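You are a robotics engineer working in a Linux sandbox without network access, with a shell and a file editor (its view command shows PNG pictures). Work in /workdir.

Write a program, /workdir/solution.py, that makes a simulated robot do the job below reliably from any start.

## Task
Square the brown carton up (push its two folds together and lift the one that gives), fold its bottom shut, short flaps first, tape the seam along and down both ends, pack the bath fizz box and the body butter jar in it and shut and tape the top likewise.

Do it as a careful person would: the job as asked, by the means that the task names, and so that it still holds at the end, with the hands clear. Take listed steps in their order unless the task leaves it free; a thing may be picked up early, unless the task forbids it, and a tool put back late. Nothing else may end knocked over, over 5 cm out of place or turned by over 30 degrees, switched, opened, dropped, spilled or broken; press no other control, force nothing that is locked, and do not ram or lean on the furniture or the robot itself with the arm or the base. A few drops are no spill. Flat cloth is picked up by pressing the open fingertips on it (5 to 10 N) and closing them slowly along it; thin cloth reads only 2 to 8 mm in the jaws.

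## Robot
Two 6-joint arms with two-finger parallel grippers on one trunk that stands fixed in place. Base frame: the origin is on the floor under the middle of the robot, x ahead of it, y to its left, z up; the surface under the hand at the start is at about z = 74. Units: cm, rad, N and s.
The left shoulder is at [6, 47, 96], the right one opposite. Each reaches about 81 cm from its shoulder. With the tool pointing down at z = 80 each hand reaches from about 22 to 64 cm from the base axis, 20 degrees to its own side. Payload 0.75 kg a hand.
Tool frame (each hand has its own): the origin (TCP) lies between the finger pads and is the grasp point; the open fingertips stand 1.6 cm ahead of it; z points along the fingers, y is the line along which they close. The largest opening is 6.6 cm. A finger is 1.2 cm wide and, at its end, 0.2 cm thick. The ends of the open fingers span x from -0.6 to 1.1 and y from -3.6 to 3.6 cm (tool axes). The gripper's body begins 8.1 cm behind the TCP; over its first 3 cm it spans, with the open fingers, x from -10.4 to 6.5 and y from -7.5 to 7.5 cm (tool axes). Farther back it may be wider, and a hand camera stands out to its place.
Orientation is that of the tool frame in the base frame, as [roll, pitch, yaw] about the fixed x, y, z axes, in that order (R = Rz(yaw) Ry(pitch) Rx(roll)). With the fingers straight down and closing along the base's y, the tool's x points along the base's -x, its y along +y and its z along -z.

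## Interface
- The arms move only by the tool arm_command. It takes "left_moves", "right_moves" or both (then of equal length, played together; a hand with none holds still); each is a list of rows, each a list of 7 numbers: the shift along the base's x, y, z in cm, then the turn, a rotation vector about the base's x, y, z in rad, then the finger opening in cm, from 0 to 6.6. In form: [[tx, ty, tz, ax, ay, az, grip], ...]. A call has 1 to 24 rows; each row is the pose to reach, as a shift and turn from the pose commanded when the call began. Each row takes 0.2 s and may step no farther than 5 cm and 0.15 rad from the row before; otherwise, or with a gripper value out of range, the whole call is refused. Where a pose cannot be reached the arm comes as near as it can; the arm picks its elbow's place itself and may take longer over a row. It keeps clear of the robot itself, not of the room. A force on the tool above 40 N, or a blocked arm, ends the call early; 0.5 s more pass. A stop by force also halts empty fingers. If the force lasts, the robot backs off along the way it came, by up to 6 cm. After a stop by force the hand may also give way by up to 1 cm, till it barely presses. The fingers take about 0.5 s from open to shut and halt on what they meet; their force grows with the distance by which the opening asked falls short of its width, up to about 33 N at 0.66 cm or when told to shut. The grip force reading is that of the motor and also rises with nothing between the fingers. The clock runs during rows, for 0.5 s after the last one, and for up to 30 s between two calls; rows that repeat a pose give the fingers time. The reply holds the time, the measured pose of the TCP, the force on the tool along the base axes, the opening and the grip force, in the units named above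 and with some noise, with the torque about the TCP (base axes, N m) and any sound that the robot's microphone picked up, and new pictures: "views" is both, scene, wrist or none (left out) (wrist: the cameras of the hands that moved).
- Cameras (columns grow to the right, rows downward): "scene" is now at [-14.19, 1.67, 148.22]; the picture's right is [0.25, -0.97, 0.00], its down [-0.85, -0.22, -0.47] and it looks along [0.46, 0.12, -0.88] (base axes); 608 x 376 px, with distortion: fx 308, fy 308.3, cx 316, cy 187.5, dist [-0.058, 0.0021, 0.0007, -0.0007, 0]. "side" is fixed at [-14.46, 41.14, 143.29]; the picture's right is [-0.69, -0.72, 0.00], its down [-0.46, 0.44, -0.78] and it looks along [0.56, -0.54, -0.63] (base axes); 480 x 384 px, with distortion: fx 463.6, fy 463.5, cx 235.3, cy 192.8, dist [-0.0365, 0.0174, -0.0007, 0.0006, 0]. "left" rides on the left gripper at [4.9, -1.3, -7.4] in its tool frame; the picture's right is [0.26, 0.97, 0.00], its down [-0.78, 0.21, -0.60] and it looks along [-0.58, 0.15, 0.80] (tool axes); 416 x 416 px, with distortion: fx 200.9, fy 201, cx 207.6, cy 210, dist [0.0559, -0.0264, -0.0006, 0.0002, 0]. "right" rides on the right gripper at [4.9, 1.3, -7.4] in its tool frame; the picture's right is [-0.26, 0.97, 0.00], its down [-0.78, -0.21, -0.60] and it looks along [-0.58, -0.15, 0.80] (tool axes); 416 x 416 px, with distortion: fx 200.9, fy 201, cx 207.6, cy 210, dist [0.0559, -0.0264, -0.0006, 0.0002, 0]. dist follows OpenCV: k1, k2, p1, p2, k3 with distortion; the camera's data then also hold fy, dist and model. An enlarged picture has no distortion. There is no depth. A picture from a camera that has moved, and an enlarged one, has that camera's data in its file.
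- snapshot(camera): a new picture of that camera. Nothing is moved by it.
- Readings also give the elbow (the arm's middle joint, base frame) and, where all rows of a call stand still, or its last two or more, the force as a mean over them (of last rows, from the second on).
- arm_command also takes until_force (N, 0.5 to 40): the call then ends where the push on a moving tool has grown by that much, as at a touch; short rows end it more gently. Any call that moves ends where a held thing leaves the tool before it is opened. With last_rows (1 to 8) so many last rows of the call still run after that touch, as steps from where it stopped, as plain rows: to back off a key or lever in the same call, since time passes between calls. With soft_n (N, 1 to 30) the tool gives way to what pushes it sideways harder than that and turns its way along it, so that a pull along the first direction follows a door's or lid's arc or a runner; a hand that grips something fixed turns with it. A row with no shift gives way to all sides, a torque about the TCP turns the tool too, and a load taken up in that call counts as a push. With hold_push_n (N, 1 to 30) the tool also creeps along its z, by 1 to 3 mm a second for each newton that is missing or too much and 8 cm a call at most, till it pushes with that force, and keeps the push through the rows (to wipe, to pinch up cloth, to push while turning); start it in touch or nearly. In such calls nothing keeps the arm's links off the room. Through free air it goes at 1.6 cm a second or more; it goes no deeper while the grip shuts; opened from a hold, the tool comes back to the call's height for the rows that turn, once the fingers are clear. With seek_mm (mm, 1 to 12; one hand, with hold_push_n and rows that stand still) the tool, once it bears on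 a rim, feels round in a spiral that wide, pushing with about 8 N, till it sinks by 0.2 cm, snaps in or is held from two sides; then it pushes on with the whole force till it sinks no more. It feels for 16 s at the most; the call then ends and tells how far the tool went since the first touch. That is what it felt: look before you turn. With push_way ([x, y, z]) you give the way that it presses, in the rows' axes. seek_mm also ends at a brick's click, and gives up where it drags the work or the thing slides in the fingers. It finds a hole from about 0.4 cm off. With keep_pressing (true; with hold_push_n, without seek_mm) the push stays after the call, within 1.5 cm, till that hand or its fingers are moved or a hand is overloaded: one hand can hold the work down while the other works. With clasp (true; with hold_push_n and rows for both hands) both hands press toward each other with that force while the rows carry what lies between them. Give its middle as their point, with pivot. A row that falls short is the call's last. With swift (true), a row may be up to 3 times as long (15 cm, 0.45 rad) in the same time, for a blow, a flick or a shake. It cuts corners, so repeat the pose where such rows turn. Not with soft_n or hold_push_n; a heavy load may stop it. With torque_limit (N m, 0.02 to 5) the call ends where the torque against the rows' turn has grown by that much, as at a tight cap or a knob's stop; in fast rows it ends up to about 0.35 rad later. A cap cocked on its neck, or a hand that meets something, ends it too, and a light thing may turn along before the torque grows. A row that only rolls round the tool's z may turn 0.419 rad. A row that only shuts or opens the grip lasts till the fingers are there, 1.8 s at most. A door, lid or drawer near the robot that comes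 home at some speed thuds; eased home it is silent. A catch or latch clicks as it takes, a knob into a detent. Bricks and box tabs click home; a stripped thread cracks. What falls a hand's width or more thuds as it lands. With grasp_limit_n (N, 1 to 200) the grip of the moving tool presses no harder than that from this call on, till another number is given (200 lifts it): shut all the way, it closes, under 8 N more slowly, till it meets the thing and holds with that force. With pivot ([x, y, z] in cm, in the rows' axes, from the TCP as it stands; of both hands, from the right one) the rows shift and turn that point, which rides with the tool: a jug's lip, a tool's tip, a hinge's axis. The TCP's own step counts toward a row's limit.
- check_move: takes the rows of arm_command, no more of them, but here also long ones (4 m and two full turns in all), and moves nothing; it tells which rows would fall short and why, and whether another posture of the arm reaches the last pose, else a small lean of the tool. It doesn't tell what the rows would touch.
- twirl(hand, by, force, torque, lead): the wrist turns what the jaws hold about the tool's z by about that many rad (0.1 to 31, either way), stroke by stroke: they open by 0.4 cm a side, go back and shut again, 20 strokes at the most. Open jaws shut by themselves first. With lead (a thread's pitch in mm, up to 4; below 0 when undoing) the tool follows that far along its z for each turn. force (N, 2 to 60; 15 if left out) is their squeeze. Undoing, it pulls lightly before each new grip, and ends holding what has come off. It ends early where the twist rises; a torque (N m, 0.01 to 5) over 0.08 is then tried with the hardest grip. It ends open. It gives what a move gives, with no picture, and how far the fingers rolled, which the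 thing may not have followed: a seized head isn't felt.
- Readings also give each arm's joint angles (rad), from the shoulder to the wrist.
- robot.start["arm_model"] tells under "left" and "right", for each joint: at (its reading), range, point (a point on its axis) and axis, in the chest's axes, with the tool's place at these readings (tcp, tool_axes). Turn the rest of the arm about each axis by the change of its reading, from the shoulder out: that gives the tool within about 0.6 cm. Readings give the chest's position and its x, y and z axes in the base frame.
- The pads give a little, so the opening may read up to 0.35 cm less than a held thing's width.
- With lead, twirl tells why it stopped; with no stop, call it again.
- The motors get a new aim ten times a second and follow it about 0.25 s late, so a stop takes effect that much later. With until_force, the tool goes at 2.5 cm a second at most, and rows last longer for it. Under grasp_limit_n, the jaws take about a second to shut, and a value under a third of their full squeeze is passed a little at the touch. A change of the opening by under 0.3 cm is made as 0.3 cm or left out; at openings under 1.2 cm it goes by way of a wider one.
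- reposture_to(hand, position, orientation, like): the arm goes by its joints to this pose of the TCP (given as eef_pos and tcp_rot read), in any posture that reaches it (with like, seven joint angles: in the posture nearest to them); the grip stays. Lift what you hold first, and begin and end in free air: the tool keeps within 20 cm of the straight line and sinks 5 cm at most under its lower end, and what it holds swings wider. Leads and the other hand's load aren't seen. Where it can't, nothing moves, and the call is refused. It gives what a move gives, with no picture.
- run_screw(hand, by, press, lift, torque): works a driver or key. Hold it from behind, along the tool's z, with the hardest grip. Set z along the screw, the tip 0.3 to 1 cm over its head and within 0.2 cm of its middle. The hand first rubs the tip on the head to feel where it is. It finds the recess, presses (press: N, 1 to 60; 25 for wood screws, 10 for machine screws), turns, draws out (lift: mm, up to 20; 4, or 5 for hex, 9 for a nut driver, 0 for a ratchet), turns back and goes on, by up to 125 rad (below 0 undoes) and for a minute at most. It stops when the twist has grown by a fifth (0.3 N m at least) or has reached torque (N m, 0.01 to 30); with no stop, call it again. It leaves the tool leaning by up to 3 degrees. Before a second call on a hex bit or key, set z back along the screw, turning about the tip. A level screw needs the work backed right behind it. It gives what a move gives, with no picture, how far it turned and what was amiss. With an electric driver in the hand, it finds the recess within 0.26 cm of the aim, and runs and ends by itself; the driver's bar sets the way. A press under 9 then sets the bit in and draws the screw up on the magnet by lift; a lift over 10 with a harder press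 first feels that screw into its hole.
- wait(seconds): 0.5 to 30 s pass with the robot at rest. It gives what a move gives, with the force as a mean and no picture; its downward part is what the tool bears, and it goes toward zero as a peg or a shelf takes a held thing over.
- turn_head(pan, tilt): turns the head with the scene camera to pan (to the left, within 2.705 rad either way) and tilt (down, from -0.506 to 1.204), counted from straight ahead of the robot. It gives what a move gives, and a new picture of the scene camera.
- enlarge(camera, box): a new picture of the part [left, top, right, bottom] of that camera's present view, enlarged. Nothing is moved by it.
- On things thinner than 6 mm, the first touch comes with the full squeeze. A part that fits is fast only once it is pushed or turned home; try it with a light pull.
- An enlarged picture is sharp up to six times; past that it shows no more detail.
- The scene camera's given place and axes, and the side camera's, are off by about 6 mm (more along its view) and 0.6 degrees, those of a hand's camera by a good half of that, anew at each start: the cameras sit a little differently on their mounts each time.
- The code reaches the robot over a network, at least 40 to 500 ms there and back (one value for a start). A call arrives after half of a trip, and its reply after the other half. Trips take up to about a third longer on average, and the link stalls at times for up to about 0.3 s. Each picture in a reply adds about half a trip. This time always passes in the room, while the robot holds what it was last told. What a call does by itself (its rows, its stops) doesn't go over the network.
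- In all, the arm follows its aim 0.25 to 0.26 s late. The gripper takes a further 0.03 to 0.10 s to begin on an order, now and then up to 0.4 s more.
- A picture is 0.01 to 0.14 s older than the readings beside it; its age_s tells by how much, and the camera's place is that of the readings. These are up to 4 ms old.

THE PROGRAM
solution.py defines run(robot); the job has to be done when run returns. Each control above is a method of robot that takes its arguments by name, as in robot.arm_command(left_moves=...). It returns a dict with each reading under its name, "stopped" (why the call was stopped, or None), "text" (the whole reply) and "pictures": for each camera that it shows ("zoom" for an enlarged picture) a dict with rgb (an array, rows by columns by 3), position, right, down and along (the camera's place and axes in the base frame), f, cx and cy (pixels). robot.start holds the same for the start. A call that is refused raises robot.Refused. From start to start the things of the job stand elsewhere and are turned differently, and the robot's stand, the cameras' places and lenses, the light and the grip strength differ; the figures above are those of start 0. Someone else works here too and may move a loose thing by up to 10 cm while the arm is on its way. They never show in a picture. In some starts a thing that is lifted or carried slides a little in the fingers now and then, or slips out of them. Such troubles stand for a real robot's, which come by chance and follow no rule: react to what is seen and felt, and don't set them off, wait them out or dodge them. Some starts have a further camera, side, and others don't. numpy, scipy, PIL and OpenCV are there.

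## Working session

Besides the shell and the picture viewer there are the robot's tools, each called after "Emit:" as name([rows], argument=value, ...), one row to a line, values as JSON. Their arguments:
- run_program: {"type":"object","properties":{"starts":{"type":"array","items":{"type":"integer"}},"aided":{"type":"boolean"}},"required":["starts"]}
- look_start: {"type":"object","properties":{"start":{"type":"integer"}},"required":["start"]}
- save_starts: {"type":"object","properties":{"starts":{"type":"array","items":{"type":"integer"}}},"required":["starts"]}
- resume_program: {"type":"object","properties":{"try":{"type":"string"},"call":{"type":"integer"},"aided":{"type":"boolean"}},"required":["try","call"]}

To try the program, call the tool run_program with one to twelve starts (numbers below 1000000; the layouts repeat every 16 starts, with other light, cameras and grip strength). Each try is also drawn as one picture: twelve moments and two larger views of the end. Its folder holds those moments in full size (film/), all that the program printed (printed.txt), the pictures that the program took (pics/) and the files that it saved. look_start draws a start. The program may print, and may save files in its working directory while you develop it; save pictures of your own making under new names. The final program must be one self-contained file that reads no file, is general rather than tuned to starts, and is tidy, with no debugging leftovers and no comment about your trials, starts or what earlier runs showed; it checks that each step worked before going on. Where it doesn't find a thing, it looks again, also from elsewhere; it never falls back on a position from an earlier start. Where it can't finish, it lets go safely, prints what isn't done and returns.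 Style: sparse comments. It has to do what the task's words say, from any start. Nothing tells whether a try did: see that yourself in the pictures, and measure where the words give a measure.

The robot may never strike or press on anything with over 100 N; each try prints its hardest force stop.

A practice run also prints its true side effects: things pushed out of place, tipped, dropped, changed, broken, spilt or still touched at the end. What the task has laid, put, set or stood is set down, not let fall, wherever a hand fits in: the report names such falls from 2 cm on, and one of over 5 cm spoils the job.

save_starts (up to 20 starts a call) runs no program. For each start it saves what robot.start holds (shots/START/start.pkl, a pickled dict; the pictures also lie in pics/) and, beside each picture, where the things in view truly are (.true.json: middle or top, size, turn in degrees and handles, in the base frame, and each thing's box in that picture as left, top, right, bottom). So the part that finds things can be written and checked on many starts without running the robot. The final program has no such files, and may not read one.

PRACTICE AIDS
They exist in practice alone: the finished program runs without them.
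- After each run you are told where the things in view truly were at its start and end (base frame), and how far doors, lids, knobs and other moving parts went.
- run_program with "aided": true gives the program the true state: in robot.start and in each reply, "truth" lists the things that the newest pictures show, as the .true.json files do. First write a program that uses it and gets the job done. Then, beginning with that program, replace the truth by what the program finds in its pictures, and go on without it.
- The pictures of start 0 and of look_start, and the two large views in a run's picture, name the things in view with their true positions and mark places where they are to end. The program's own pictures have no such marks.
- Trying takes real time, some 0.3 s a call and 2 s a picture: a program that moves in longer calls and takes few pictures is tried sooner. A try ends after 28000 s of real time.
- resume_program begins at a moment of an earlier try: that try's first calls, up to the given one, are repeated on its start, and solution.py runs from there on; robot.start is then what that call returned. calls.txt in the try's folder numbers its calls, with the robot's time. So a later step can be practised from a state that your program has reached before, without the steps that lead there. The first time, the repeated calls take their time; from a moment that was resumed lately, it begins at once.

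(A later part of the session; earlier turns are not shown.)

```bash
cd /workdir && sed -n 400,764p dev/job.py
```

```text
        goal = Carton(vec(35.5, np.clip(self.span[1] - 14, -6, -4), TABLE), -18, TOP_UP)
        if stance().roll != TOP_UP:
            self.roll_over(BOTTOM_UP, goal, vec(1, 0, 0), 17, {'left': (30, 25, 25, 48), 'right': (-12, -9, 15, 20)}, 20)
            if stance().roll != TOP_UP:
                raise Trouble('the carton does not stand top up')

    def splay(self):
        """Bends the long flaps outward, so that they stay out of the way."""
        c = self.look(loose=(8, 8, 0, 0))

        def hands(angle, up=0.0):
            return {h: raised(on_long_flap(c, h, angle, 22, off=-0.6), up) for h in HANDS}

        if max(c.flaps[:2]) < -35:
            return
        self.fly(hands(20, 7))
        check_unmoved(c, self.look())
        self.both(hands(20))
        self.rig.settle(*HANDS)
        self.both(*map(hands, range(0, -106, -15)), speed=7)
        self.both(hands(-80), hands(-50, 1), hands(-50, 9), speed=12)
        self.park()
        if max(self.look((-50, -50, 0, 0), (15, 15, 0, 0)).flaps[:2]) > -35:
            raise Trouble('a long flap does not stay out')

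    def make_room(self):
        """Pushes the carton away, till the gun fits in between it and the robot."""
        for _ in range(3):
            c = self.look(loose=(4, 4, 4, 4))
            short = 37 - c.mid[0]
            if short < 1:
                return
            self.fly({'left': on_end(c, 'left', -13, 3, 13)})
            self.path('left', on_end(c, 'left', -13, 0, -1.5))
            self.rig.settle('left')
            self.path('left', on_end(c, 'left', min(short, 4) - 11, 0, -1.5), speed=3)
            self.path('left', on_end(c, 'left', min(short, 4) - 13, 0, -1), on_end(c, 'left', -12, 3, 13))
            self.park('left')
        raise Trouble('the carton does not slide')

    def fold_short_flaps(self):
        """Ends with a left fingertip on each of them."""
        rig, c = self.rig, self.look(loose=(4, 4, 10, 10))
        self.fly({'left': on_end(c, 'left', -13, 3, 13), 'right': on_end(c, 'right', 12.7, -4, 11, 1, 12)})
        check_unmoved(c, self.look())
        self.both({'left': on_end(c, 'left', -13, -0.5, 0.3), 'right': on_end(c, 'right', 12.7, -0.5, 5.9, 1, 12)})
        rig.settle(*HANDS)
        self.path('left', on_end(c, 'left', -11, -0.5, 0), speed=4)
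        self.path('right', *[on_far_flap(c, a) for a in (0, 15, 30, 45, 60, 75, 90, 100)], speed=5)
        self.path('left', on_end(c, 'left', -11.8, -0.5, 1), on_end(c, 'left', -11.8, -0.3, 5.9), speed=8)
        self.path('left', *[on_near_flap(c, a) for a in range(0, 91, 15)], speed=5)
        self.path('left', *[on_end(c, 'left', u, 2.3, up) for u, up in ((-3.6, -0.9), (-2.4, -2), (-1.3, -3.1))], speed=4)
        self.path('right', on_end(c, 'right', 7, -1, 3, 5.6), on_end(c, 'right', 9, -8, 10, 5.6), speed=8)
        self.fly({'right': raised(astride(c, -50, 40, 4.5, 12, -2), 3)})
        if min(self.look((*c.flaps[:2], 95, 103), (4, 4, 20, 20)).flaps[2:]) < 45:
            raise Trouble('a short flap is not down')

    def fold_right_flap(self):
        """The right hand takes it by its far end, and stays on it."""
        rig, c = self.rig, self.look(loose=(0, 10, 0, 0))
        start = c.flaps[1]
        self.fly({'right': raised(astride(c, start, -start, 4.5, 12, -2), 2)})
        self.path('right', astride(c, start, -start, 4.5, 10, -2))
        rig.settle('right')
        self.path('right', astride(c, start, -start, 4.5, ahead=-2), speed=6)
        self.path('right', astride(c, start, -start, 0, ahead=0.18), grasp_limit_n=4)
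        self.pause(1)
        self.path('right', *[astride(c, a, np.interp(a, (-90, -10, 42), (90, 10, -8)), 0, ahead=0.18)
                             for a in np.linspace(start, 42, 9)], speed=6)
        self.path('right', astride(c, 45, 0, 3.5, 5.5), grasp_limit_n=200, speed=3)
        self.path('right', *[astride(c, a, tilt, 3.5, r) for a, tilt, r in
                             ((55, 12, 5.4), (65, 24, 5.3), (78, 35, 5.2), (90, 35, 5))], speed=5)
        self.path('right', astride(c, 90, 35, 3.5, 5, 0.8), speed=3)
        if self.look((c.flaps[0], 85, 90, 90), (4, 15, 0, 0)).flaps[1] < 45:
            raise Trouble('the right flap is not down')
        self.path('left', on_end(c, 'left', -2, 2.5, 0), on_end(c, 'left', -3, 4, 9), speed=8)

    def fold_left_flap(self):
        self.fly({'left': raised(on_last_flap(self.carton, -62, r=10), 6)})
        c = self.look(loose=(10, 4, 0, 0))
        self.path('left', on_last_flap(c, -75, r=9.5))
        self.path('left', *[on_last_flap(c, a) for a in range(-75, 91, 15)], speed=6)
        self.path('left', raised(on_last_flap(c, 90), -1), speed=3)
        if self.look((88, 88, 90, 90), (15, 4, 0, 0)).flaps[0] < 45:
            raise Trouble('the left flap is not down')
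        self.pinned = True
        self.path('right', astride(c, 90, 35, 3.5, 5, -3), astride(c, 90, 35, 3.5, 0, -12), speed=10)
        self.park('right')

    def pin(self):
        """Sees to it that the left hand keeps both long flaps down."""
        if not self.pinned or min(self.look(loose=(6, 6, 0, 0)).flaps[:2]) < 65:
            self.retreat('left')
            c = self.look(loose=(15, 15, 0, 0))
            self.fly({'left': raised(on_last_flap(c, 90), 9)})
            self.rig.settle('left')
            self.path('left', raised(on_last_flap(c, 90), -1), speed=4)
            self.pinned = True
        return self.look(SHUT)

    def gauge(self):
        """Measures how the gun sits in the right hand."""
        self.held = seen('gun in the hand', self.eyes.held_gun(self.rig.pos('right'), self.rig.rot('right')))

    def on_handle(self, gun, pitch, up=0.0, grip=0.0):
        """The right hand on the gun's handle, which is raised while the head rests on the table."""
        origin, G = gun
        head, q = vec(24, 0, -2.9), self.rig.arm['right'].ik(origin + G @ GRIP, G @ frame(-Z, x=X), 1, 0.3)
        roll = 0 if q is None else np.sign(q[5]) * np.interp(abs(q[5]), (2.6, 3), (0, 10))
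        p = origin + G @ (head + turn(Y, pitch) @ (GRIP - head))
        return p + up * Z, G @ frame(turn(X, roll * np.interp(pitch, (0, 15), (1, 0.4))) @ -Z, x=X), grip

    def swing_gun(self, roll):
        """Turns the hanging gun round, clear of everything, till the last joint is near this angle."""
        arm = self.rig.arm['right']
        q = arm.ik(SWING, DOWN)
        self.path('right', *[(*arm.fk(np.r_[q[:5], k]), 0) for k in np.linspace(arm.q[5], roll, 4)[1:]],
                  free=True, **FAST)

    def look_for_gun(self):
        """A gun that someone has moved has its place there from then on."""
        gun = seen('tape gun', self.eyes.gun(self.gun))
        if self.gun and np.linalg.norm(gun[0] - self.gun[0]) > 3:
            self.gun_place = gun
        self.gun = gun
        return gun

    def take_gun(self):
        """A light grip lets the gun tip till its handle bears on the hand; then it sits firmly."""
        rig, arm = self.rig, self.rig.arm['right']
        self.fly({'right': ASIDE})
        gun = self.look_for_gun()
        p, R, _ = above = self.on_handle(gun, 0, 16, 5.5)
        q = arm.ik(p, R, 1, 0.3)
        if q is None:
            raise Trouble('the tape gun is out of reach')
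        self.fly({'right': (*arm.fk((arm.q + q) / 2), 5.5)})
        self.fly({'right': above})
        self.path('right', self.on_handle(gun, 0, 6, 5.5))
        rig.settle('right')
        if not self.eyes.gun_stays(gun):
            raise Trouble('the tape gun has been moved')
        self.gun = None
        self.path('right', self.on_handle(gun, 0, 0, 5.5), speed=6)
        self.path('right', self.on_handle(gun, 0), grasp_limit_n=14)
        self.pause(1)
        if rig.opening('right') < 1.5:
            raise Trouble('the handle is not in the hand')
        self.held = -TIPPED @ HELD_AT, TIPPED
        self.path('right', *[self.on_handle(gun, pitch) for pitch in range(10, 51, 10)], speed=6)
        arm.load = 3.5, self.held[0] + TIPPED @ vec(10, 1.5, 0)
        self.path('right', self.on_handle(gun, 50, 3), speed=4)
        self.path('right', self.on_handle(gun, 50, 4), grasp_limit_n=200, speed=2)
        p, R, _ = self.on_handle(gun, 50, 10)
        self.path('right', (p, R, 0), (SWING, R, 0))

    def lay_gun_down(self):
        rig, (origin, G) = self.rig, self.gun_place
        gun = origin + G @ X * (GRIP + self.held[1].T @ self.held[0])[0] * -0.8, G
        above = self.on_handle(gun, 50, 12)
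        self.swing_gun(rig.arm['right'].ik(*above[:2], 1, 0.3)[5])
        self.fly({'right': above})
        self.path('right', self.on_handle(gun, 50, 5), speed=8)
        rig.settle('right')
        self.path('right', self.on_handle(gun, 50), speed=4)
        rig.arm['right'].load = None
        self.path('right', *[self.on_handle(gun, pitch) for pitch in range(40, -1, -10)], speed=6)
        self.path('right', self.on_handle(gun, 0, -0.5), *[self.on_handle(gun, 0, -0.5, 5.5)] * 2)
        self.path('right', self.on_handle(gun, 0, 16, 5.5))
        self.fly({'right': ASIDE})

    def put_gun_back(self):
        if not self.rig.arm['right'].load:
            self.take_gun()
        self.lay_gun_down()
        origin, G = self.gun = seen('tape gun', self.eyes.gun(self.gun_place))
        off = origin - self.gun_place[0] + (G - self.gun_place[1]) @ vec(9, 0, 0)
        if np.linalg.norm(off) > 4 or G[:, 0] @ self.gun_place[1][:, 0] < 0.93:
            raise Trouble('the tape gun is not back in its place')

    def tape(self):
        """Runs the gun up the far end, along the seam and down the near end."""
        rig = self.rig
        if not rig.arm['right'].load:
            self.take_gun()
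        self.swing_gun(-1.5)
        c = self.pin()

        def roller(u, up, lean, v=0.0):
            R = turn(Z, c.yaw) @ turn(Y, 90 - lean) @ turn(X, 90) @ self.held[1].T
            return c.at(u, v, up) - R @ (self.held[0] + self.held[1] @ ROLLER), R, 0

        def run(*points, speed=3):
            self.path('right', *[roller(*point) for point in points], speed=speed)

        def place(*point):
            rig.settle('right')
            self.gauge()
            run(point)
            rig.settle('right')

        def on_wall(side, u, heights, lean):
            """The torque at the wrist tells how hard the roller presses."""
            for up in heights:
                if rig.lag('right')[2] < 1.2:
                    run((side * u, up, lean, 0.6 * side))
                missing = 0.95 + side * vec(*rig.read['right_ft_torque']) @ c.V
                if missing > 0 and (side < 0 or up > heights[0]):
                    u -= min(2.5 * missing, 0.8)
                    run((side * u, up, lean, 0.6 * side))
                yield listen()

        def on_top(up, *points):
            for u, lean in points:
                run((u, up, lean), speed=4)
                up += np.clip(rig.lag('right')[2] - 1.8, -0.8, 0.8)
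                if rig.lag('right') @ c.U > 2:
                    raise Trouble('the roller has caught')
            return up

        def steady(u, up):
            return tip_at(c.at(u, 5.3, up), turn(c.U, -40) @ frame(turn(c.V, 5) @ -Z, x=-c.U), 0)

        def listen():
            heard, rig.heard = rig.heard, ''
            return heard

        clear = 95 - c.at(0, 0, 0)[2]
        self.fly({'right': roller(12, clear, 3, -24)})
        self.gauge()
        run((14.5, 3, 3, -12), (14.5, -4.8, 3), speed=10)
        place(14, -5, 3, 0.3)
        listen()
        sounds = [*on_wall(1, 8.7, (-5, -2.8, 0.2), 0)]
        run((11, 0.9, 2), (11.5, 3.8, 6))
        self.gauge()
        run((8.8, 3.4, 3))
        up = on_top(0, (8.8, 2), (6, 1), (2, 0))
        sounds.append(listen())
        self.pinned = False
        rig.shift('left', 3 * Z, speed=6)
        self.path('left', tip_at(c.at(-6, 3, 4), frame(turn(c.V, -10) @ -Z, x=-c.U), 0), steady(-5, 4), steady(1, 3))
        self.path('left', steady(1, -1.2), speed=4)
        up = on_top(up, (-4, 2), (-10, 6))
        run((-11.3, up + 0.3, 10), (-12.8, 1, 15), (-14, 1.5, 30))
        sounds.append(listen())
        run((-14, 0.5, 60), speed=5)
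        place(-13.3, 0, 60, -0.4)
        sounds += on_wall(-1, 9.3, (0, -1.5, -2.9), 60)
        run((-13.5, -2.5, 57), (-15, 4, 45), speed=6)
        self.path('left', steady(1, 3), raised(steady(1, 3), 6))
        self.park('left')
        run((-10, max(4, clear - 5), 25, -4), (4, clear, 0, -20), speed=14)
        self.gauge()
        c = self.look(loose=(6, 6, 0, 0))
        unbroken = 'rip' in sounds[0] + sounds[1] and 'snap' not in ''.join(sounds[2:6])
        if not unbroken or min(c.flaps[:2]) < 70 or not self.eyes.taped(c):
            raise Trouble('the strip of tape is not whole')
        self.carton = replace(c, flaps=SHUT)

    def pick(self, name, good, tilt, off, force):
        """Takes a thing by its top with the left hand, which leans back by `tilt`."""
        rig, arm = self.rig, self.rig.arm['left']
        away = unit((good.top - arm.shoulder) * (1, 1, 0))
        way = turn(Z, 60) @ away if name == 'jar' else heading(good.yaw) * np.sign(heading(good.yaw) @ away)
        behind = 2.5 * way * (name == 'jar')
        p = good.top - 0.6 * Z + off * way
        self.fly({'left': (vec(*p[:2], 97), leaning(way, tilt), 6.6)})
        self.path('left', (p + 4 * Z - behind, None, None))
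        rig.settle('left')
        error = seen(name, self.eyes.close_up(name, good)).top - good.top
        p += error - way * (error @ way) * (name == 'box') - error[2] / 2 * Z
        self.path('left', (p + 3.5 * Z - behind, None, None), speed=4)
        rig.settle('left')
        self.path('left', (p - behind, None, None), (p, None, None), speed=4)
        self.path('left', (None, None, 0), grasp_limit_n=force)
        self.pause(0.5)
        if rig.opening('left') < 4:
            raise Trouble(f'the {name} is not in the hand')
        arm.load, self.picked_at = (1.5, np.zeros(3)), (p, arm.R, 0)
        self.path('left', (vec(*p[:2], 97), None, None), speed=10)

    def release(self):
        self.rig.arm['left'].load = None
        self.path('left', (None, None, min(6.6, self.rig.opening('left') + 1)), grasp_limit_n=200)

    def pack(self, name, tilt, off, force, u, v, slide):
        rig, c = self.rig, self.look(loose=(4, 4, 4, 4))

        def inside(du, dv, up):
            return c.at(u + off + du, v + dv, up - 8.3 + self.goods[name].height), leaning(c.U, tilt), None

        def in_place(good):
            """The box has to leave room for the jar."""
            return good and (name == 'jar' or (good.top - c.mid) @ (c.U + 0.7 * c.V) < -3.2)

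        if not rig.arm['left'].load:
            good = self.eyes.packed(name, c)
            if in_place(good):
                return
            self.pick(name, good or self.look_for(name), tilt, off, force)
        self.path('left', inside(0, 4 - v, 18))
        rig.settle('left')
        c = self.look()
        self.path('left', inside(0, 0, 6), speed=8)
        self.path('left', inside(0, 0, 0.3), inside(slide, 0, 0), speed=4)
        self.release()
        self.path('left', inside(0, 0, 6), speed=6)
        self.path('left', inside(-1, 4 - v, 16))
        self.park('left')
        c = self.look()
        if not in_place(self.eyes.packed(name, c)):
            raise Trouble(f'the {name} is not in its place in the carton')

    def pack_box(self):
        self.pack('box', 12, 0.8, 20, -2.4, -2.2, -0.8)

    def pack_jar(self):
        self.pack('jar', 30, 0, 13, 6.5, 2, 0.3)

    def let_go(self):
        """Sets down what the hands still hold, and clears them away."""
        self.retreat(*HANDS)
        if self.rig.arm['right'].load:
            self.lay_gun_down()
        if self.rig.arm['left'].load:
            self.path('left', raised(self.picked_at, 18))
            self.path('left', self.picked_at, speed=5)
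            self.release()
            self.retreat('left')

    def steps(self):
        """What is to be done: the goal, a step toward it, and the hands that back off if it goes wrong."""
        def shut(end):
            return [(f'fold the {end} shut', self.splay, HANDS),
                    (f'fold the {end} shut', self.fold_short_flaps, HANDS),
                    (f'fold the {end} shut', self.fold_right_flap, ['right']),
                    (f'fold the {end} shut', self.fold_left_flap, ['left']),
                    (f'tape the {end}', self.tape, ['right']),
                    ('put the tape gun back', self.put_gun_back, ['right'])]

        return [('find the things', self.survey, HANDS),
                ('square the carton up', self.square_up, HANDS),
                ('stand it bottom up', self.stand_up, HANDS),
                *shut('bottom'),
                ('turn it over', self.turn_over, HANDS),
                ('open the top', self.splay, HANDS),
                ('pack the bath fizz box', self.pack_box, ['left']),
                ('pack the body butter jar', self.pack_jar, ['left']),
                ('fold the top shut', self.make_room, ['left']),
                *shut('top')]


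def run(robot):
    job = Job(robot)
    steps = job.steps()
    for i, (_, step, hands) in enumerate(steps):
        try:
            job.persist(step, hands)
        except (Trouble, robot.Refused) as trouble:
            print(f'Stopped: {trouble}. Not done:', ', '.join(dict.fromkeys(goal for goal, *_ in steps[i:])))
            with suppress(Trouble, robot.Refused):
                job.let_go()
            return
    print('The carton is packed and taped.')
```

```bash
cd /workdir && cat dev/vision.py
```

```text
PLATE = vec(-24, 17.77, 60.36, 83.3)


def backproject(cam, pixel, z):
    """Where the ray through a pixel meets a level plane."""
    xy = (np.asarray(pixel, float) - (cam['cx'], cam['cy'])) / cam['f']
    xy = xy / (1 + cam.get('dist', [0])[0] * np.sum(xy ** 2, -1, keepdims=True))
    ray = cam['along'] + xy[..., :1] * cam['right'] + xy[..., 1:] * cam['down']
    return cam['position'] + ray * (z - cam['position'][2]) / np.minimum(ray[..., 2:], -0.01)


def remounted(cam, error, head):
    """The camera as it truly sits, given its mount's error in the axes of the head's picture."""
    C = np.column_stack([head['right'], head['down'], head['along']])
    R = expm(C @ error[3:] / 100)
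    return {**cam, 'position': cam['position'] + C @ error[:3], **{k: R @ cam[k] for k in ('right', 'down', 'along')}}


def plate_edges(plate):
    """Points on the free edges of the plate that the arms stand on, with the outward direction."""
    rear, front, side, top = plate
    points = [((front, y, top), X) for y in np.linspace(-34, 34, 50)]
    points += [((rear, s * y, top), -X) for y in np.linspace(10, 55, 25) for s in (1, -1)]
    points += [((x, s * side, top), s * Y) for x in np.linspace(-21, -2, 25) for s in (1, -1)]
    return np.array(points, float).transpose(1, 0, 2)


def edge_marks(cam, seen_from, reach):
    """Where the plate's colour ends, searched across each expected edge."""
    points, out = plate_edges(PLATE)
    pixels = project(seen_from, points)
    along = project(seen_from, points + np.cross(Z, out)) - pixels
    normals = along[:, ::-1] * (-1, 1) / np.linalg.norm(along, axis=1, keepdims=True)
    normals *= np.sign(np.sum(normals * (project(seen_from, points + out) - pixels), 1, keepdims=True))
    steps = np.arange(-reach - 2, reach + 2.1, 0.25)
    grid = (pixels[:, None] + steps[:, None] * normals[:, None]).astype(np.float32)
    strips = cv2.remap(cv2.GaussianBlur(cam['rgb'].astype(np.float32), (0, 0), 0.6), grid, None, cv2.INTER_LINEAR)
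    change = np.linalg.norm(strips - strips[:, :8].mean(1, keepdims=True), axis=2)
    slope = np.maximum(change[:, 6:] - change[:, :-6], 0) * (np.maximum.accumulate(change, 1)[:, :-6] < 22)
    peak = slope ** 4
    marks = pixels + normals * (peak @ steps[3:-3] / (peak.sum(1) + 1e-9))[:, None]
    inside = np.all((grid > 2) & (grid < vec(*cam['rgb'].shape[1::-1]) - 3), axis=(1, 2))
    return marks, normals, inside & (slope.max(1) > 18) & ((points - cam['position']) @ cam['along'] > 20)


def mount_error(pictures):
    error, points = np.zeros(6), plate_edges(PLATE)[0]
    for reach in (12, 4):
        found = [edge_marks(cam, remounted(cam, error, cam), reach) for cam in pictures]

        def misses(e):
            return np.concatenate([np.sum((project(remounted(cam, e, cam), points) - marks) * normals, 1)[good]
                                   for cam, (marks, normals, good) in zip(pictures, found)] + [e / 5])

        error = least_squares(misses, error, loss='soft_l1', f_scale=0.3).x
    return error, np.median(np.abs(misses(error)))


def ramp(x, edge, width):
    return np.clip((x - edge) / width, -1, 1)


def log_colours(rgb):
    return np.log(cv2.GaussianBlur(rgb.astype(np.float32), (0, 0), 0.9) + 6)


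def table_colour(cam):
    """The colour of the table, which is the least red thing there, as this camera sees it."""
    points = np.array([(x, y, TABLE) for x in range(22, 57) for y in range(-45, 36)])
    u, v = project(cam, points[(points - cam['position']) @ cam['along'] > 15]).astype(int).T
    inside = (u >= 0) & (v >= 0) & (u < cam['rgb'].shape[1]) & (v < cam['rgb'].shape[0])
    logs = log_colours(cam['rgb'])[v[inside], u[inside]]
    logs = logs[logs[:, 1] > np.median(logs[:, 1]) - 0.4]
    red = logs[:, 0] - logs[:, 1]
    return np.median(logs[red < np.percentile(red, 15) + 0.05], axis=0)


class Picture:
    """Compares models, which are lists of (material, corners of a convex part), with a picture."""

    def __init__(self, cam, table):
        self.cam = cam
        r, g, b = np.moveaxis(log_colours(cam['rgb']) - table, 2, 0)
        red, yellow, light = r - g, g - b, np.maximum(np.maximum(r, b) - 0.15, g)
        warm = np.minimum(ramp(red, 0.16, 0.05), ramp(yellow, 0, 0.05))
        scarlet = np.minimum(ramp(red - 0.6 * np.maximum(yellow, 0), 0.5, 0.1), ramp(yellow, -0.27, 0.05))
        lit = yellow + 0.3 * np.minimum(light, 0)
        gold = np.minimum(np.minimum(warm, -scarlet), np.maximum(ramp(lit - red / 4, 0.35, 0.08), ramp(lit - red, 0.02, 0.05)))
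        pale = np.minimum(np.minimum(ramp(red - yellow, 0.13, 0.05), -ramp(yellow, 0.01, 0.04)), -scarlet)
        robot = (light < -0.4) & (pale > -0.5) & (red < 0.3) | (light < -1.7)

        def rating(shows, hides):
            """1 where a pixel shows the material, 0 where it shows what may hide it, else down to -1."""
            return np.where(robot | hides, 0, shows).astype(np.float32)

        self.light, self.hue = light, np.dstack([red, yellow])
        self.rating = {'card': rating(warm, scarlet > 0),
                       'red': rating(scarlet, False),
                       'tape': rating(np.maximum(gold, np.minimum(warm, -0.15)), scarlet > 0),
                       'jar': rating(np.maximum(gold, np.minimum(np.maximum(warm, pale), -0.3)), False),
                       'box': rating(pale, gold > 0)}

    def cover(self, model, grown=1.0):
        """The ratings of the pixels that the model covers; later parts hide earlier ones."""
        pixels = project(self.cam, np.concatenate([corners for _, corners in model]))
        pixels += (grown - 1) * (pixels - pixels.mean(0))
        size = self.cam['rgb'].shape[1::-1]
        low, high = (np.clip(edge, 0, size).astype(int) for edge in (pixels.min(0), pixels.max(0) + 2))
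        if np.any(high <= low):
            return np.zeros(0)
        canvas, materials = np.zeros((high - low)[::-1], np.uint8), list(self.rating)
        pixels = np.clip((pixels - low) * 16, -1e5, 1e5).astype(np.int32)
        for material, corners in model:
            part, pixels = pixels[:len(corners)], pixels[len(corners):]
            cv2.fillConvexPoly(canvas, cv2.convexHull(part), materials.index(material) + 1 if material else 0, shift=4)
        return np.concatenate([self.rating[m][low[1]:high[1], low[0]:high[0]][canvas == materials.index(m) + 1]
                               for m in {m for m, _ in model if m}])

    def fit(self, model, start, spread, trust=15, rounds=24):
        """Evolves the model's parameters to the best match, drawn to `start` by `trust`."""
        scale = np.diag(spread)[:, np.nonzero(spread)[0]]
        rng, at, shape = np.random.default_rng(0), np.zeros(scale.shape[1]), np.eye(scale.shape[1])

        def score(x):
            return self.cover(model(*(start + scale @ x))).sum() - trust * x @ x

        for _ in range(rounds):
            steps = rng.standard_normal((12 + 3 * len(at), len(at))) @ shape.T
            steps = np.r_[steps, -steps]
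            best = steps[np.argsort([-score(at + step) for step in steps])[:len(steps) // 5]]
            at += best.mean(0)
            shape = np.linalg.cholesky(0.4 * shape @ shape.T + 0.6 * best.T @ best / len(best))
        return start + scale @ at

    def match(self, model):
        """The shares of the model's outline that the picture bears out and denies, and of its fringe that looks alike."""
        inner, outer = self.cover(model), self.cover(model, 1.25)
        shown = np.sum(inner > 0.5)
        return vec(shown, np.sum(inner < -0.7), (np.sum(outer > 0.5) - shown) / 0.56) / max(len(inner), 1)

    def sample(self, values, points):
        pixels = project(self.cam, points).astype(np.float32)
        return cv2.remap(values, pixels, None, cv2.INTER_LINEAR, borderMode=cv2.BORDER_REPLICATE)

    def blobs(self, material, z, width, rightmost=-70):
        """Middles of the patches of a material on the table that are at least so many cm wide, largest first."""
        points = backproject(self.cam, np.dstack(np.indices(self.light.shape)[::-1]), z)
        green = (np.abs(self.hue).max(2) < 0.05) & np.all(np.abs(points[..., :2] - (37, -12)) < (21, 58), 2)
        green = cv2.erode(green.astype(np.uint8), np.ones((5, 5)))
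        if not green.any():
            return []
        table = cv2.fillConvexPoly(green, cv2.convexHull(cv2.findNonZero(green)), 1)
        kernel = np.ones((int(width * self.cam['f'] / 100),) * 2)
        mask = cv2.morphologyEx(table * (self.rating[material] > 0) * (points[..., 1] > rightmost), cv2.MORPH_CLOSE, kernel)
        n, labels = cv2.connectedComponents(cv2.morphologyEx(mask, cv2.MORPH_OPEN, kernel))
        return [patch.mean(0) for patch in sorted((points[labels == k] for k in range(1, n)), key=len, reverse=True)]


def block(xs, ys, zs):
    return np.array([(x, y, z) for x in xs for y in ys for z in zs], float)


def drum(x, y, radius, zs):
    return np.array([(x, y, z) + radius * heading(a) for a in range(0, 360, 15) for z in zs])


def placed(model, p, R):
    return [(material, p + corners @ R.T) for material, corners in model]


GOODS = {'box': (block((-6.25, 6.25), (-2.4, 2.4), (-5, 0)), 5.0), 'jar': (drum(0, 0, 2.8, (-5.4, 0)), 5.4)}
GUN = [(None, np.r_[drum(12.9, 2.6, 5.6, (-2.7,)), block((4, 24), (-3, 2), (-2.7,))]),
       ('red', block((-5.9, 6.8), (-1, 1.2), (-1.55, 1.55))),
       ('tape', np.r_[block((17.7,), (5.1,), (-2.4, 2.4)), block((22.4,), (-4,), (-2.4, 2.4))]),
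       ('tape', drum(23.5, -3.4, 1.2, (-2.4, 2.4))),
       ('tape', drum(12.9, 2.6, 5.4, (-2.4, 2.4))),
       ('red', drum(12.9, 2.6, 3.6, (2.4,)))]


def gun_model(p, R, eye):
    return placed(GUN if (eye - p) @ R[:, 2] > 0 else GUN[1:-1] + GUN[:1], p, R)


def good_model(name):
    return lambda x, y, yaw, top: placed([(name, GOODS[name][0])], vec(x, y, top), turn(Z, yaw))


def flat_model(x, y, yaw, rise):
    low = block((-18.1, 3), (-11.7, 11.7), (0.2,))
    high = block((-3, 18.1), (-11.7, 11.7), (0.8 + max(rise, 0),))
    return placed([('card', np.r_[low, high, high - (0, 0, 0.6)])], vec(x, y, TABLE), turn(Z, yaw))


def carton_model(c):
    if c.roll in (LYING, ON_END):
        long, short, tube = turn(c.U, c.skew) @ Z, c.V, c.U
        mid = c.mid + (10.68 * long[2] + 0.2) * Z
    else:
        long, short, tube = c.U, heading(c.yaw + 90 + c.skew), Z
        mid = c.at(0, 0, -3.9)
    model = []
    for out, along, angle, (far, half, hinge) in zip((short, -short, long, -long), (long, long, short, short), c.flaps,
                                                     2 * [(7.85, 10.7, 4.3)] + 2 * [(10.85, 7.7, 3.9)]):
        wall, ends = mid + far * out, np.array([[-half], [half]]) * along
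        inside, up = swept(angle, 7.6, 0)
        foot, crease = wall - (4.5 if c.roll == TOP_UP else hinge + 7.6) * tube, wall + hinge * tube
        tip = crease - (inside + 0.15) * out + up * tube
        model += [('card', np.r_[foot + ends, crease + ends]), ('card', np.r_[crease + 0.97 * ends, tip + 0.97 * ends])]
    if c.roll == TOP_UP:
        model.append(('card', c.mid + block((-10.7, 10.7), (-7.7, 7.7), (0.6,)) @ np.array([long, short, tube])))
    return model


def carton_family(guess, loose=OPEN):
    """Cartons like the guess: how to make one from its parameters, their start and their spread."""
    def carton(x, y, yaw, skew, *flaps):
        return Carton(vec(x, y, TABLE), yaw, guess.roll, skew, flaps)

    soft = guess.roll != TOP_UP and guess.flaps[2] < 45
    return carton, vec(*guess.mid[:2], guess.yaw, guess.skew * soft, *guess.flaps), vec(1.5, 1.5, 6, 6 * soft, *loose)


class Eyes:
    """Finds the things of the job with the head's camera. What is not found comes back as None."""

    def __init__(self, rig):
        self.rig = rig
        self.error = self.table = self.head = self.last = None

    def shot(self, reply, name):
        return self.rig.take(reply)['pictures'][name]

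    def turn_head(self, pan=0.0, tilt=0.85):
        self.head = self.shot(self.rig.robot.turn_head(pan=pan, tilt=tilt), 'scene')
        return self.head

    def calibrate(self):
        self.error = mount_error([self.turn_head(pan, 1.2) for pan in (0.7, -0.7, 0.0)] + [self.turn_head()])[0]
        self.table = {'scene': table_colour(self.head),
                      'left': table_colour(self.shot(self.rig.robot.snapshot(camera='left'), 'left'))}

    def picture(self, cam):
        return Picture(remounted(cam, self.error, self.head), self.table['scene'])

    def zoom(self, point, half):
        size = vec(*self.head['rgb'].shape[1::-1])
        half = min(half * self.head['f'] / ((point - self.head['position']) @ self.head['along']), size[1] / 2)
        mid = np.clip(project(self.head, point), half, size - half)
        box = np.r_[mid - half, mid + half].astype(int).tolist()
        return self.picture(self.shot(self.rig.robot.enlarge(camera='scene', box=box), 'zoom'))

    def find(self, model, guess, spread, yaws, limits, patch):
        """Fits a model, whose parameters begin with x, y and yaw: at the guess, anywhere, and with the head turned."""
        def best(picture, starts, scale, *options):
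            fits = [picture.fit(model, start, np.multiply(spread, scale), *options) for start in starts]
            return sorted(fits, key=lambda found: -picture.cover(model(*found)).sum())

        def turned(start):
            return [vec(*start[:2], start[2] + yaw, *guess[3:]) for yaw in yaws]

        def refine(start):
            corners = np.concatenate([part for _, part in model(*start)])
            self.last = picture = self.zoom((corners.min(0) + corners.max(0)) / 2, 9 + np.ptp(corners, axis=0).max() / 2.5)
            found = picture.fit(model, start, spread)
            if np.linalg.norm(found[:2] - start[:2]) > 2.5 or abs(found[2] - start[2]) > 10 or not fits(found):
                found = best(picture, turned(found), 1.5, 4)[0]
            return found if fits(found) else None

        def fits(found):
            shown, denied, fringe = self.last.match(model(*found))
            return shown > limits[0] and denied < limits[1] and fringe < 0.35

        found = None if np.isnan(guess[0]) else refine(guess)
        for pan in (0.0, 0.35, -0.35):
            if found is None:
                whole = self.picture(self.turn_head(pan))
                for blob in whole.blobs(*patch)[:4]:
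                    if found is None:
                        rough = np.r_[2, 2, 2, np.zeros(len(guess) - 3)]
                        found = refine(best(whole, turned(vec(*blob[:2], guess[2])), rough, 2, 9)[0])
                if pan:
                    self.turn_head()
        return found

    def flat(self, guess=None):
        start = vec(*guess.mid[:2], guess.yaw, 0) if guess else vec(np.nan, np.nan, 0, 0)
        found = self.find(flat_model, start, (2, 2, 8, 0.1), (0, 45, 90, 135), (0.5, 0.06), ('card', TABLE, 4))
        if found is None:
            return None
        x, y, yaw, rise = found
        slots = [self.last.sample(self.last.light, vec(x, y, TABLE + 0.8 + max(rise, 0)) + (
            block(side * np.linspace(2, 4, 21), (-10, -8, -6, 6, 8, 10), (0,)) @ turn(Z, yaw).T).reshape(21, 6, 3))
                 for side in (-1, 1)]
        depths = [np.mean(np.median(s, 0) - s.min(0)) for s in slots]
        return Flat(vec(x, y, TABLE), wrap(yaw + 180 * (depths[1] > depths[0])))

    def carton(self, guess, loose=OPEN):
        """`loose` tells by how many degrees each flap may be off the guess."""
        carton, start, spread = carton_family(guess, loose)
        found = self.find(lambda *x: carton_model(carton(*x)), start, spread, (-60, -30, 0, 30, 60), (0.25, 0.13),
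                          ('card', TABLE + 10, 4))
        return None if found is None else carton(*found)

    def stance(self, *guesses):
        """The carton, whichever of these ways it stands."""
        picture = self.zoom(guesses[0].mid + 9 * Z, 26)
        fits = [carton(*picture.fit(lambda *x: carton_model(carton(*x)), start, 2.5 * spread, 4))
                for carton, start, spread in map(carton_family, guesses)]
        fits.sort(key=lambda c: -picture.cover(carton_model(c)).sum())
        return self.carton(fits[0]) or self.carton(fits[1])

    def gun(self, guess=None):
        """The gun on the table, as the place of its handle and its axes."""
        def pose(x, y, yaw):
            return vec(x, y, TABLE + 2.9), turn(Z, yaw)

        start = vec(*guess[0][:2], bearing(guess[1][:, 0])) if guess else vec(np.nan, np.nan, 0)
        found = self.find(lambda *x: placed(GUN, *pose(*x)), start, (1.5, 1.5, 8), range(0, 360, 45), (0.35, 0.12),
                          ('red', TABLE + 3.5, 1.5))
        return None if found is None else pose(*found)

    def gun_stays(self, gun):
        return self.zoom(gun[0] + gun[1] @ vec(9, 1.5, 0), 19).match(placed(GUN, *gun))[1] < 0.2

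    def held_gun(self, p, R):
        """The gun in a hand at this pose, in the hand's axes."""
        def pose(*x):
            G = TIPPED @ expm(np.radians(x[3:]))
            return TIPPED @ x[:3] - G @ HELD_AT, G

        def model(*x):
            origin, G = pose(*x)
            return gun_model(p + R @ origin, R @ G, self.head['position'])

        picture = self.zoom(p + R @ TIPPED @ vec(5, 1.5, 0), 19)
        for wider in (1, 3):
            found = picture.fit(model, np.zeros(6), (wider, 0.3, 0.4 * wider, 2.5, 4 * wider, 2), 70)
            shown, denied, _ = picture.match(model(*found))
            if shown > 0.3 and denied < 0.12:
                return pose(*found)

    def good(self, name, guess=None):
        height = GOODS[name][1]
        start = vec(*guess.top[:2], guess.yaw, guess.top[2]) if guess else vec(np.nan, np.nan, 0, TABLE + 0.9 + height)
        found = self.find(good_model(name), start, (0.8, 0.8, 8 * (name == 'box'), 0),
                          (0, 45, 90, 135) if name == 'box' else (0,), (0.25, 0.2), (name, TABLE + 4, 1.4, -25))
        return None if found is None else Good(vec(*found[:2], found[3]), found[2], height)

    def close_up(self, name, guess):
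        """A thing under the left hand, placed as that hand reads places."""
        cam = self.shot(self.rig.robot.snapshot(camera='left'), 'left')
        picture, model = Picture(cam, self.table['left']), good_model(name)
        found = picture.fit(model, vec(*guess.top[:2], guess.yaw, guess.top[2]), (1, 1, 3 * (name == 'box'), 0.4), 100)
        shown, denied, _ = picture.match(model(*found))
        if shown > 0.35 and denied < 0.25 and np.linalg.norm(found[:2] - guess.top[:2]) < 2.5:
            return Good(vec(*found[:2], found[3]), found[2], guess.height)

    def packed(self, name, c):
        """The thing where it shows inside the open carton."""
        picture, height = self.zoom(c.at(0, 0, 0), 21), GOODS[name][1]
        points = np.array([[c.at(u, v, -2.6) for u in np.arange(-3, 10, 0.5)] for v in np.arange(-6.5, 7, 0.5)])
        shown = (picture.sample(picture.rating[name], points) > 0) & (picture.sample(picture.light, points) > -0.3)
        if shown.sum() < 8:
            return None
        walls = [(None, corners) for _, corners in carton_model(c)[2:4] + carton_model(c)[6:8]]
        start = points[shown].mean(0) - 3 * c.U * (name == 'box')
        x, y, yaw, top = picture.fit(lambda *x: good_model(name)(*x) + walls,
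                                     vec(*start[:2], c.yaw, TABLE + 0.7 + height), (1.5, 1, 4, 0), 5)
        return Good(vec(x, y, top), yaw, height)

    def taped(self, c):
        """Whether a strip shows on both sides of the seam and down the near end."""
        picture = self.zoom(c.at(0, 0, -3), 21)
        places = [(u, 0.8) for u in range(-9, 10, 2)] + [(-10.9, -1), (-10.9, -2)]
        hues = picture.sample(picture.hue, [[c.at(u, v, h) for v in (-0.6, 0.6, -6, -5, 5, 6)] for u, h in places])
        contrast = np.linalg.norm(hues[:, :2] - np.median(hues[:, 2:], 1, keepdims=True), axis=2)
        return np.sum(contrast < 0.045) < 3 and contrast[-2:].min() > 0.1
```

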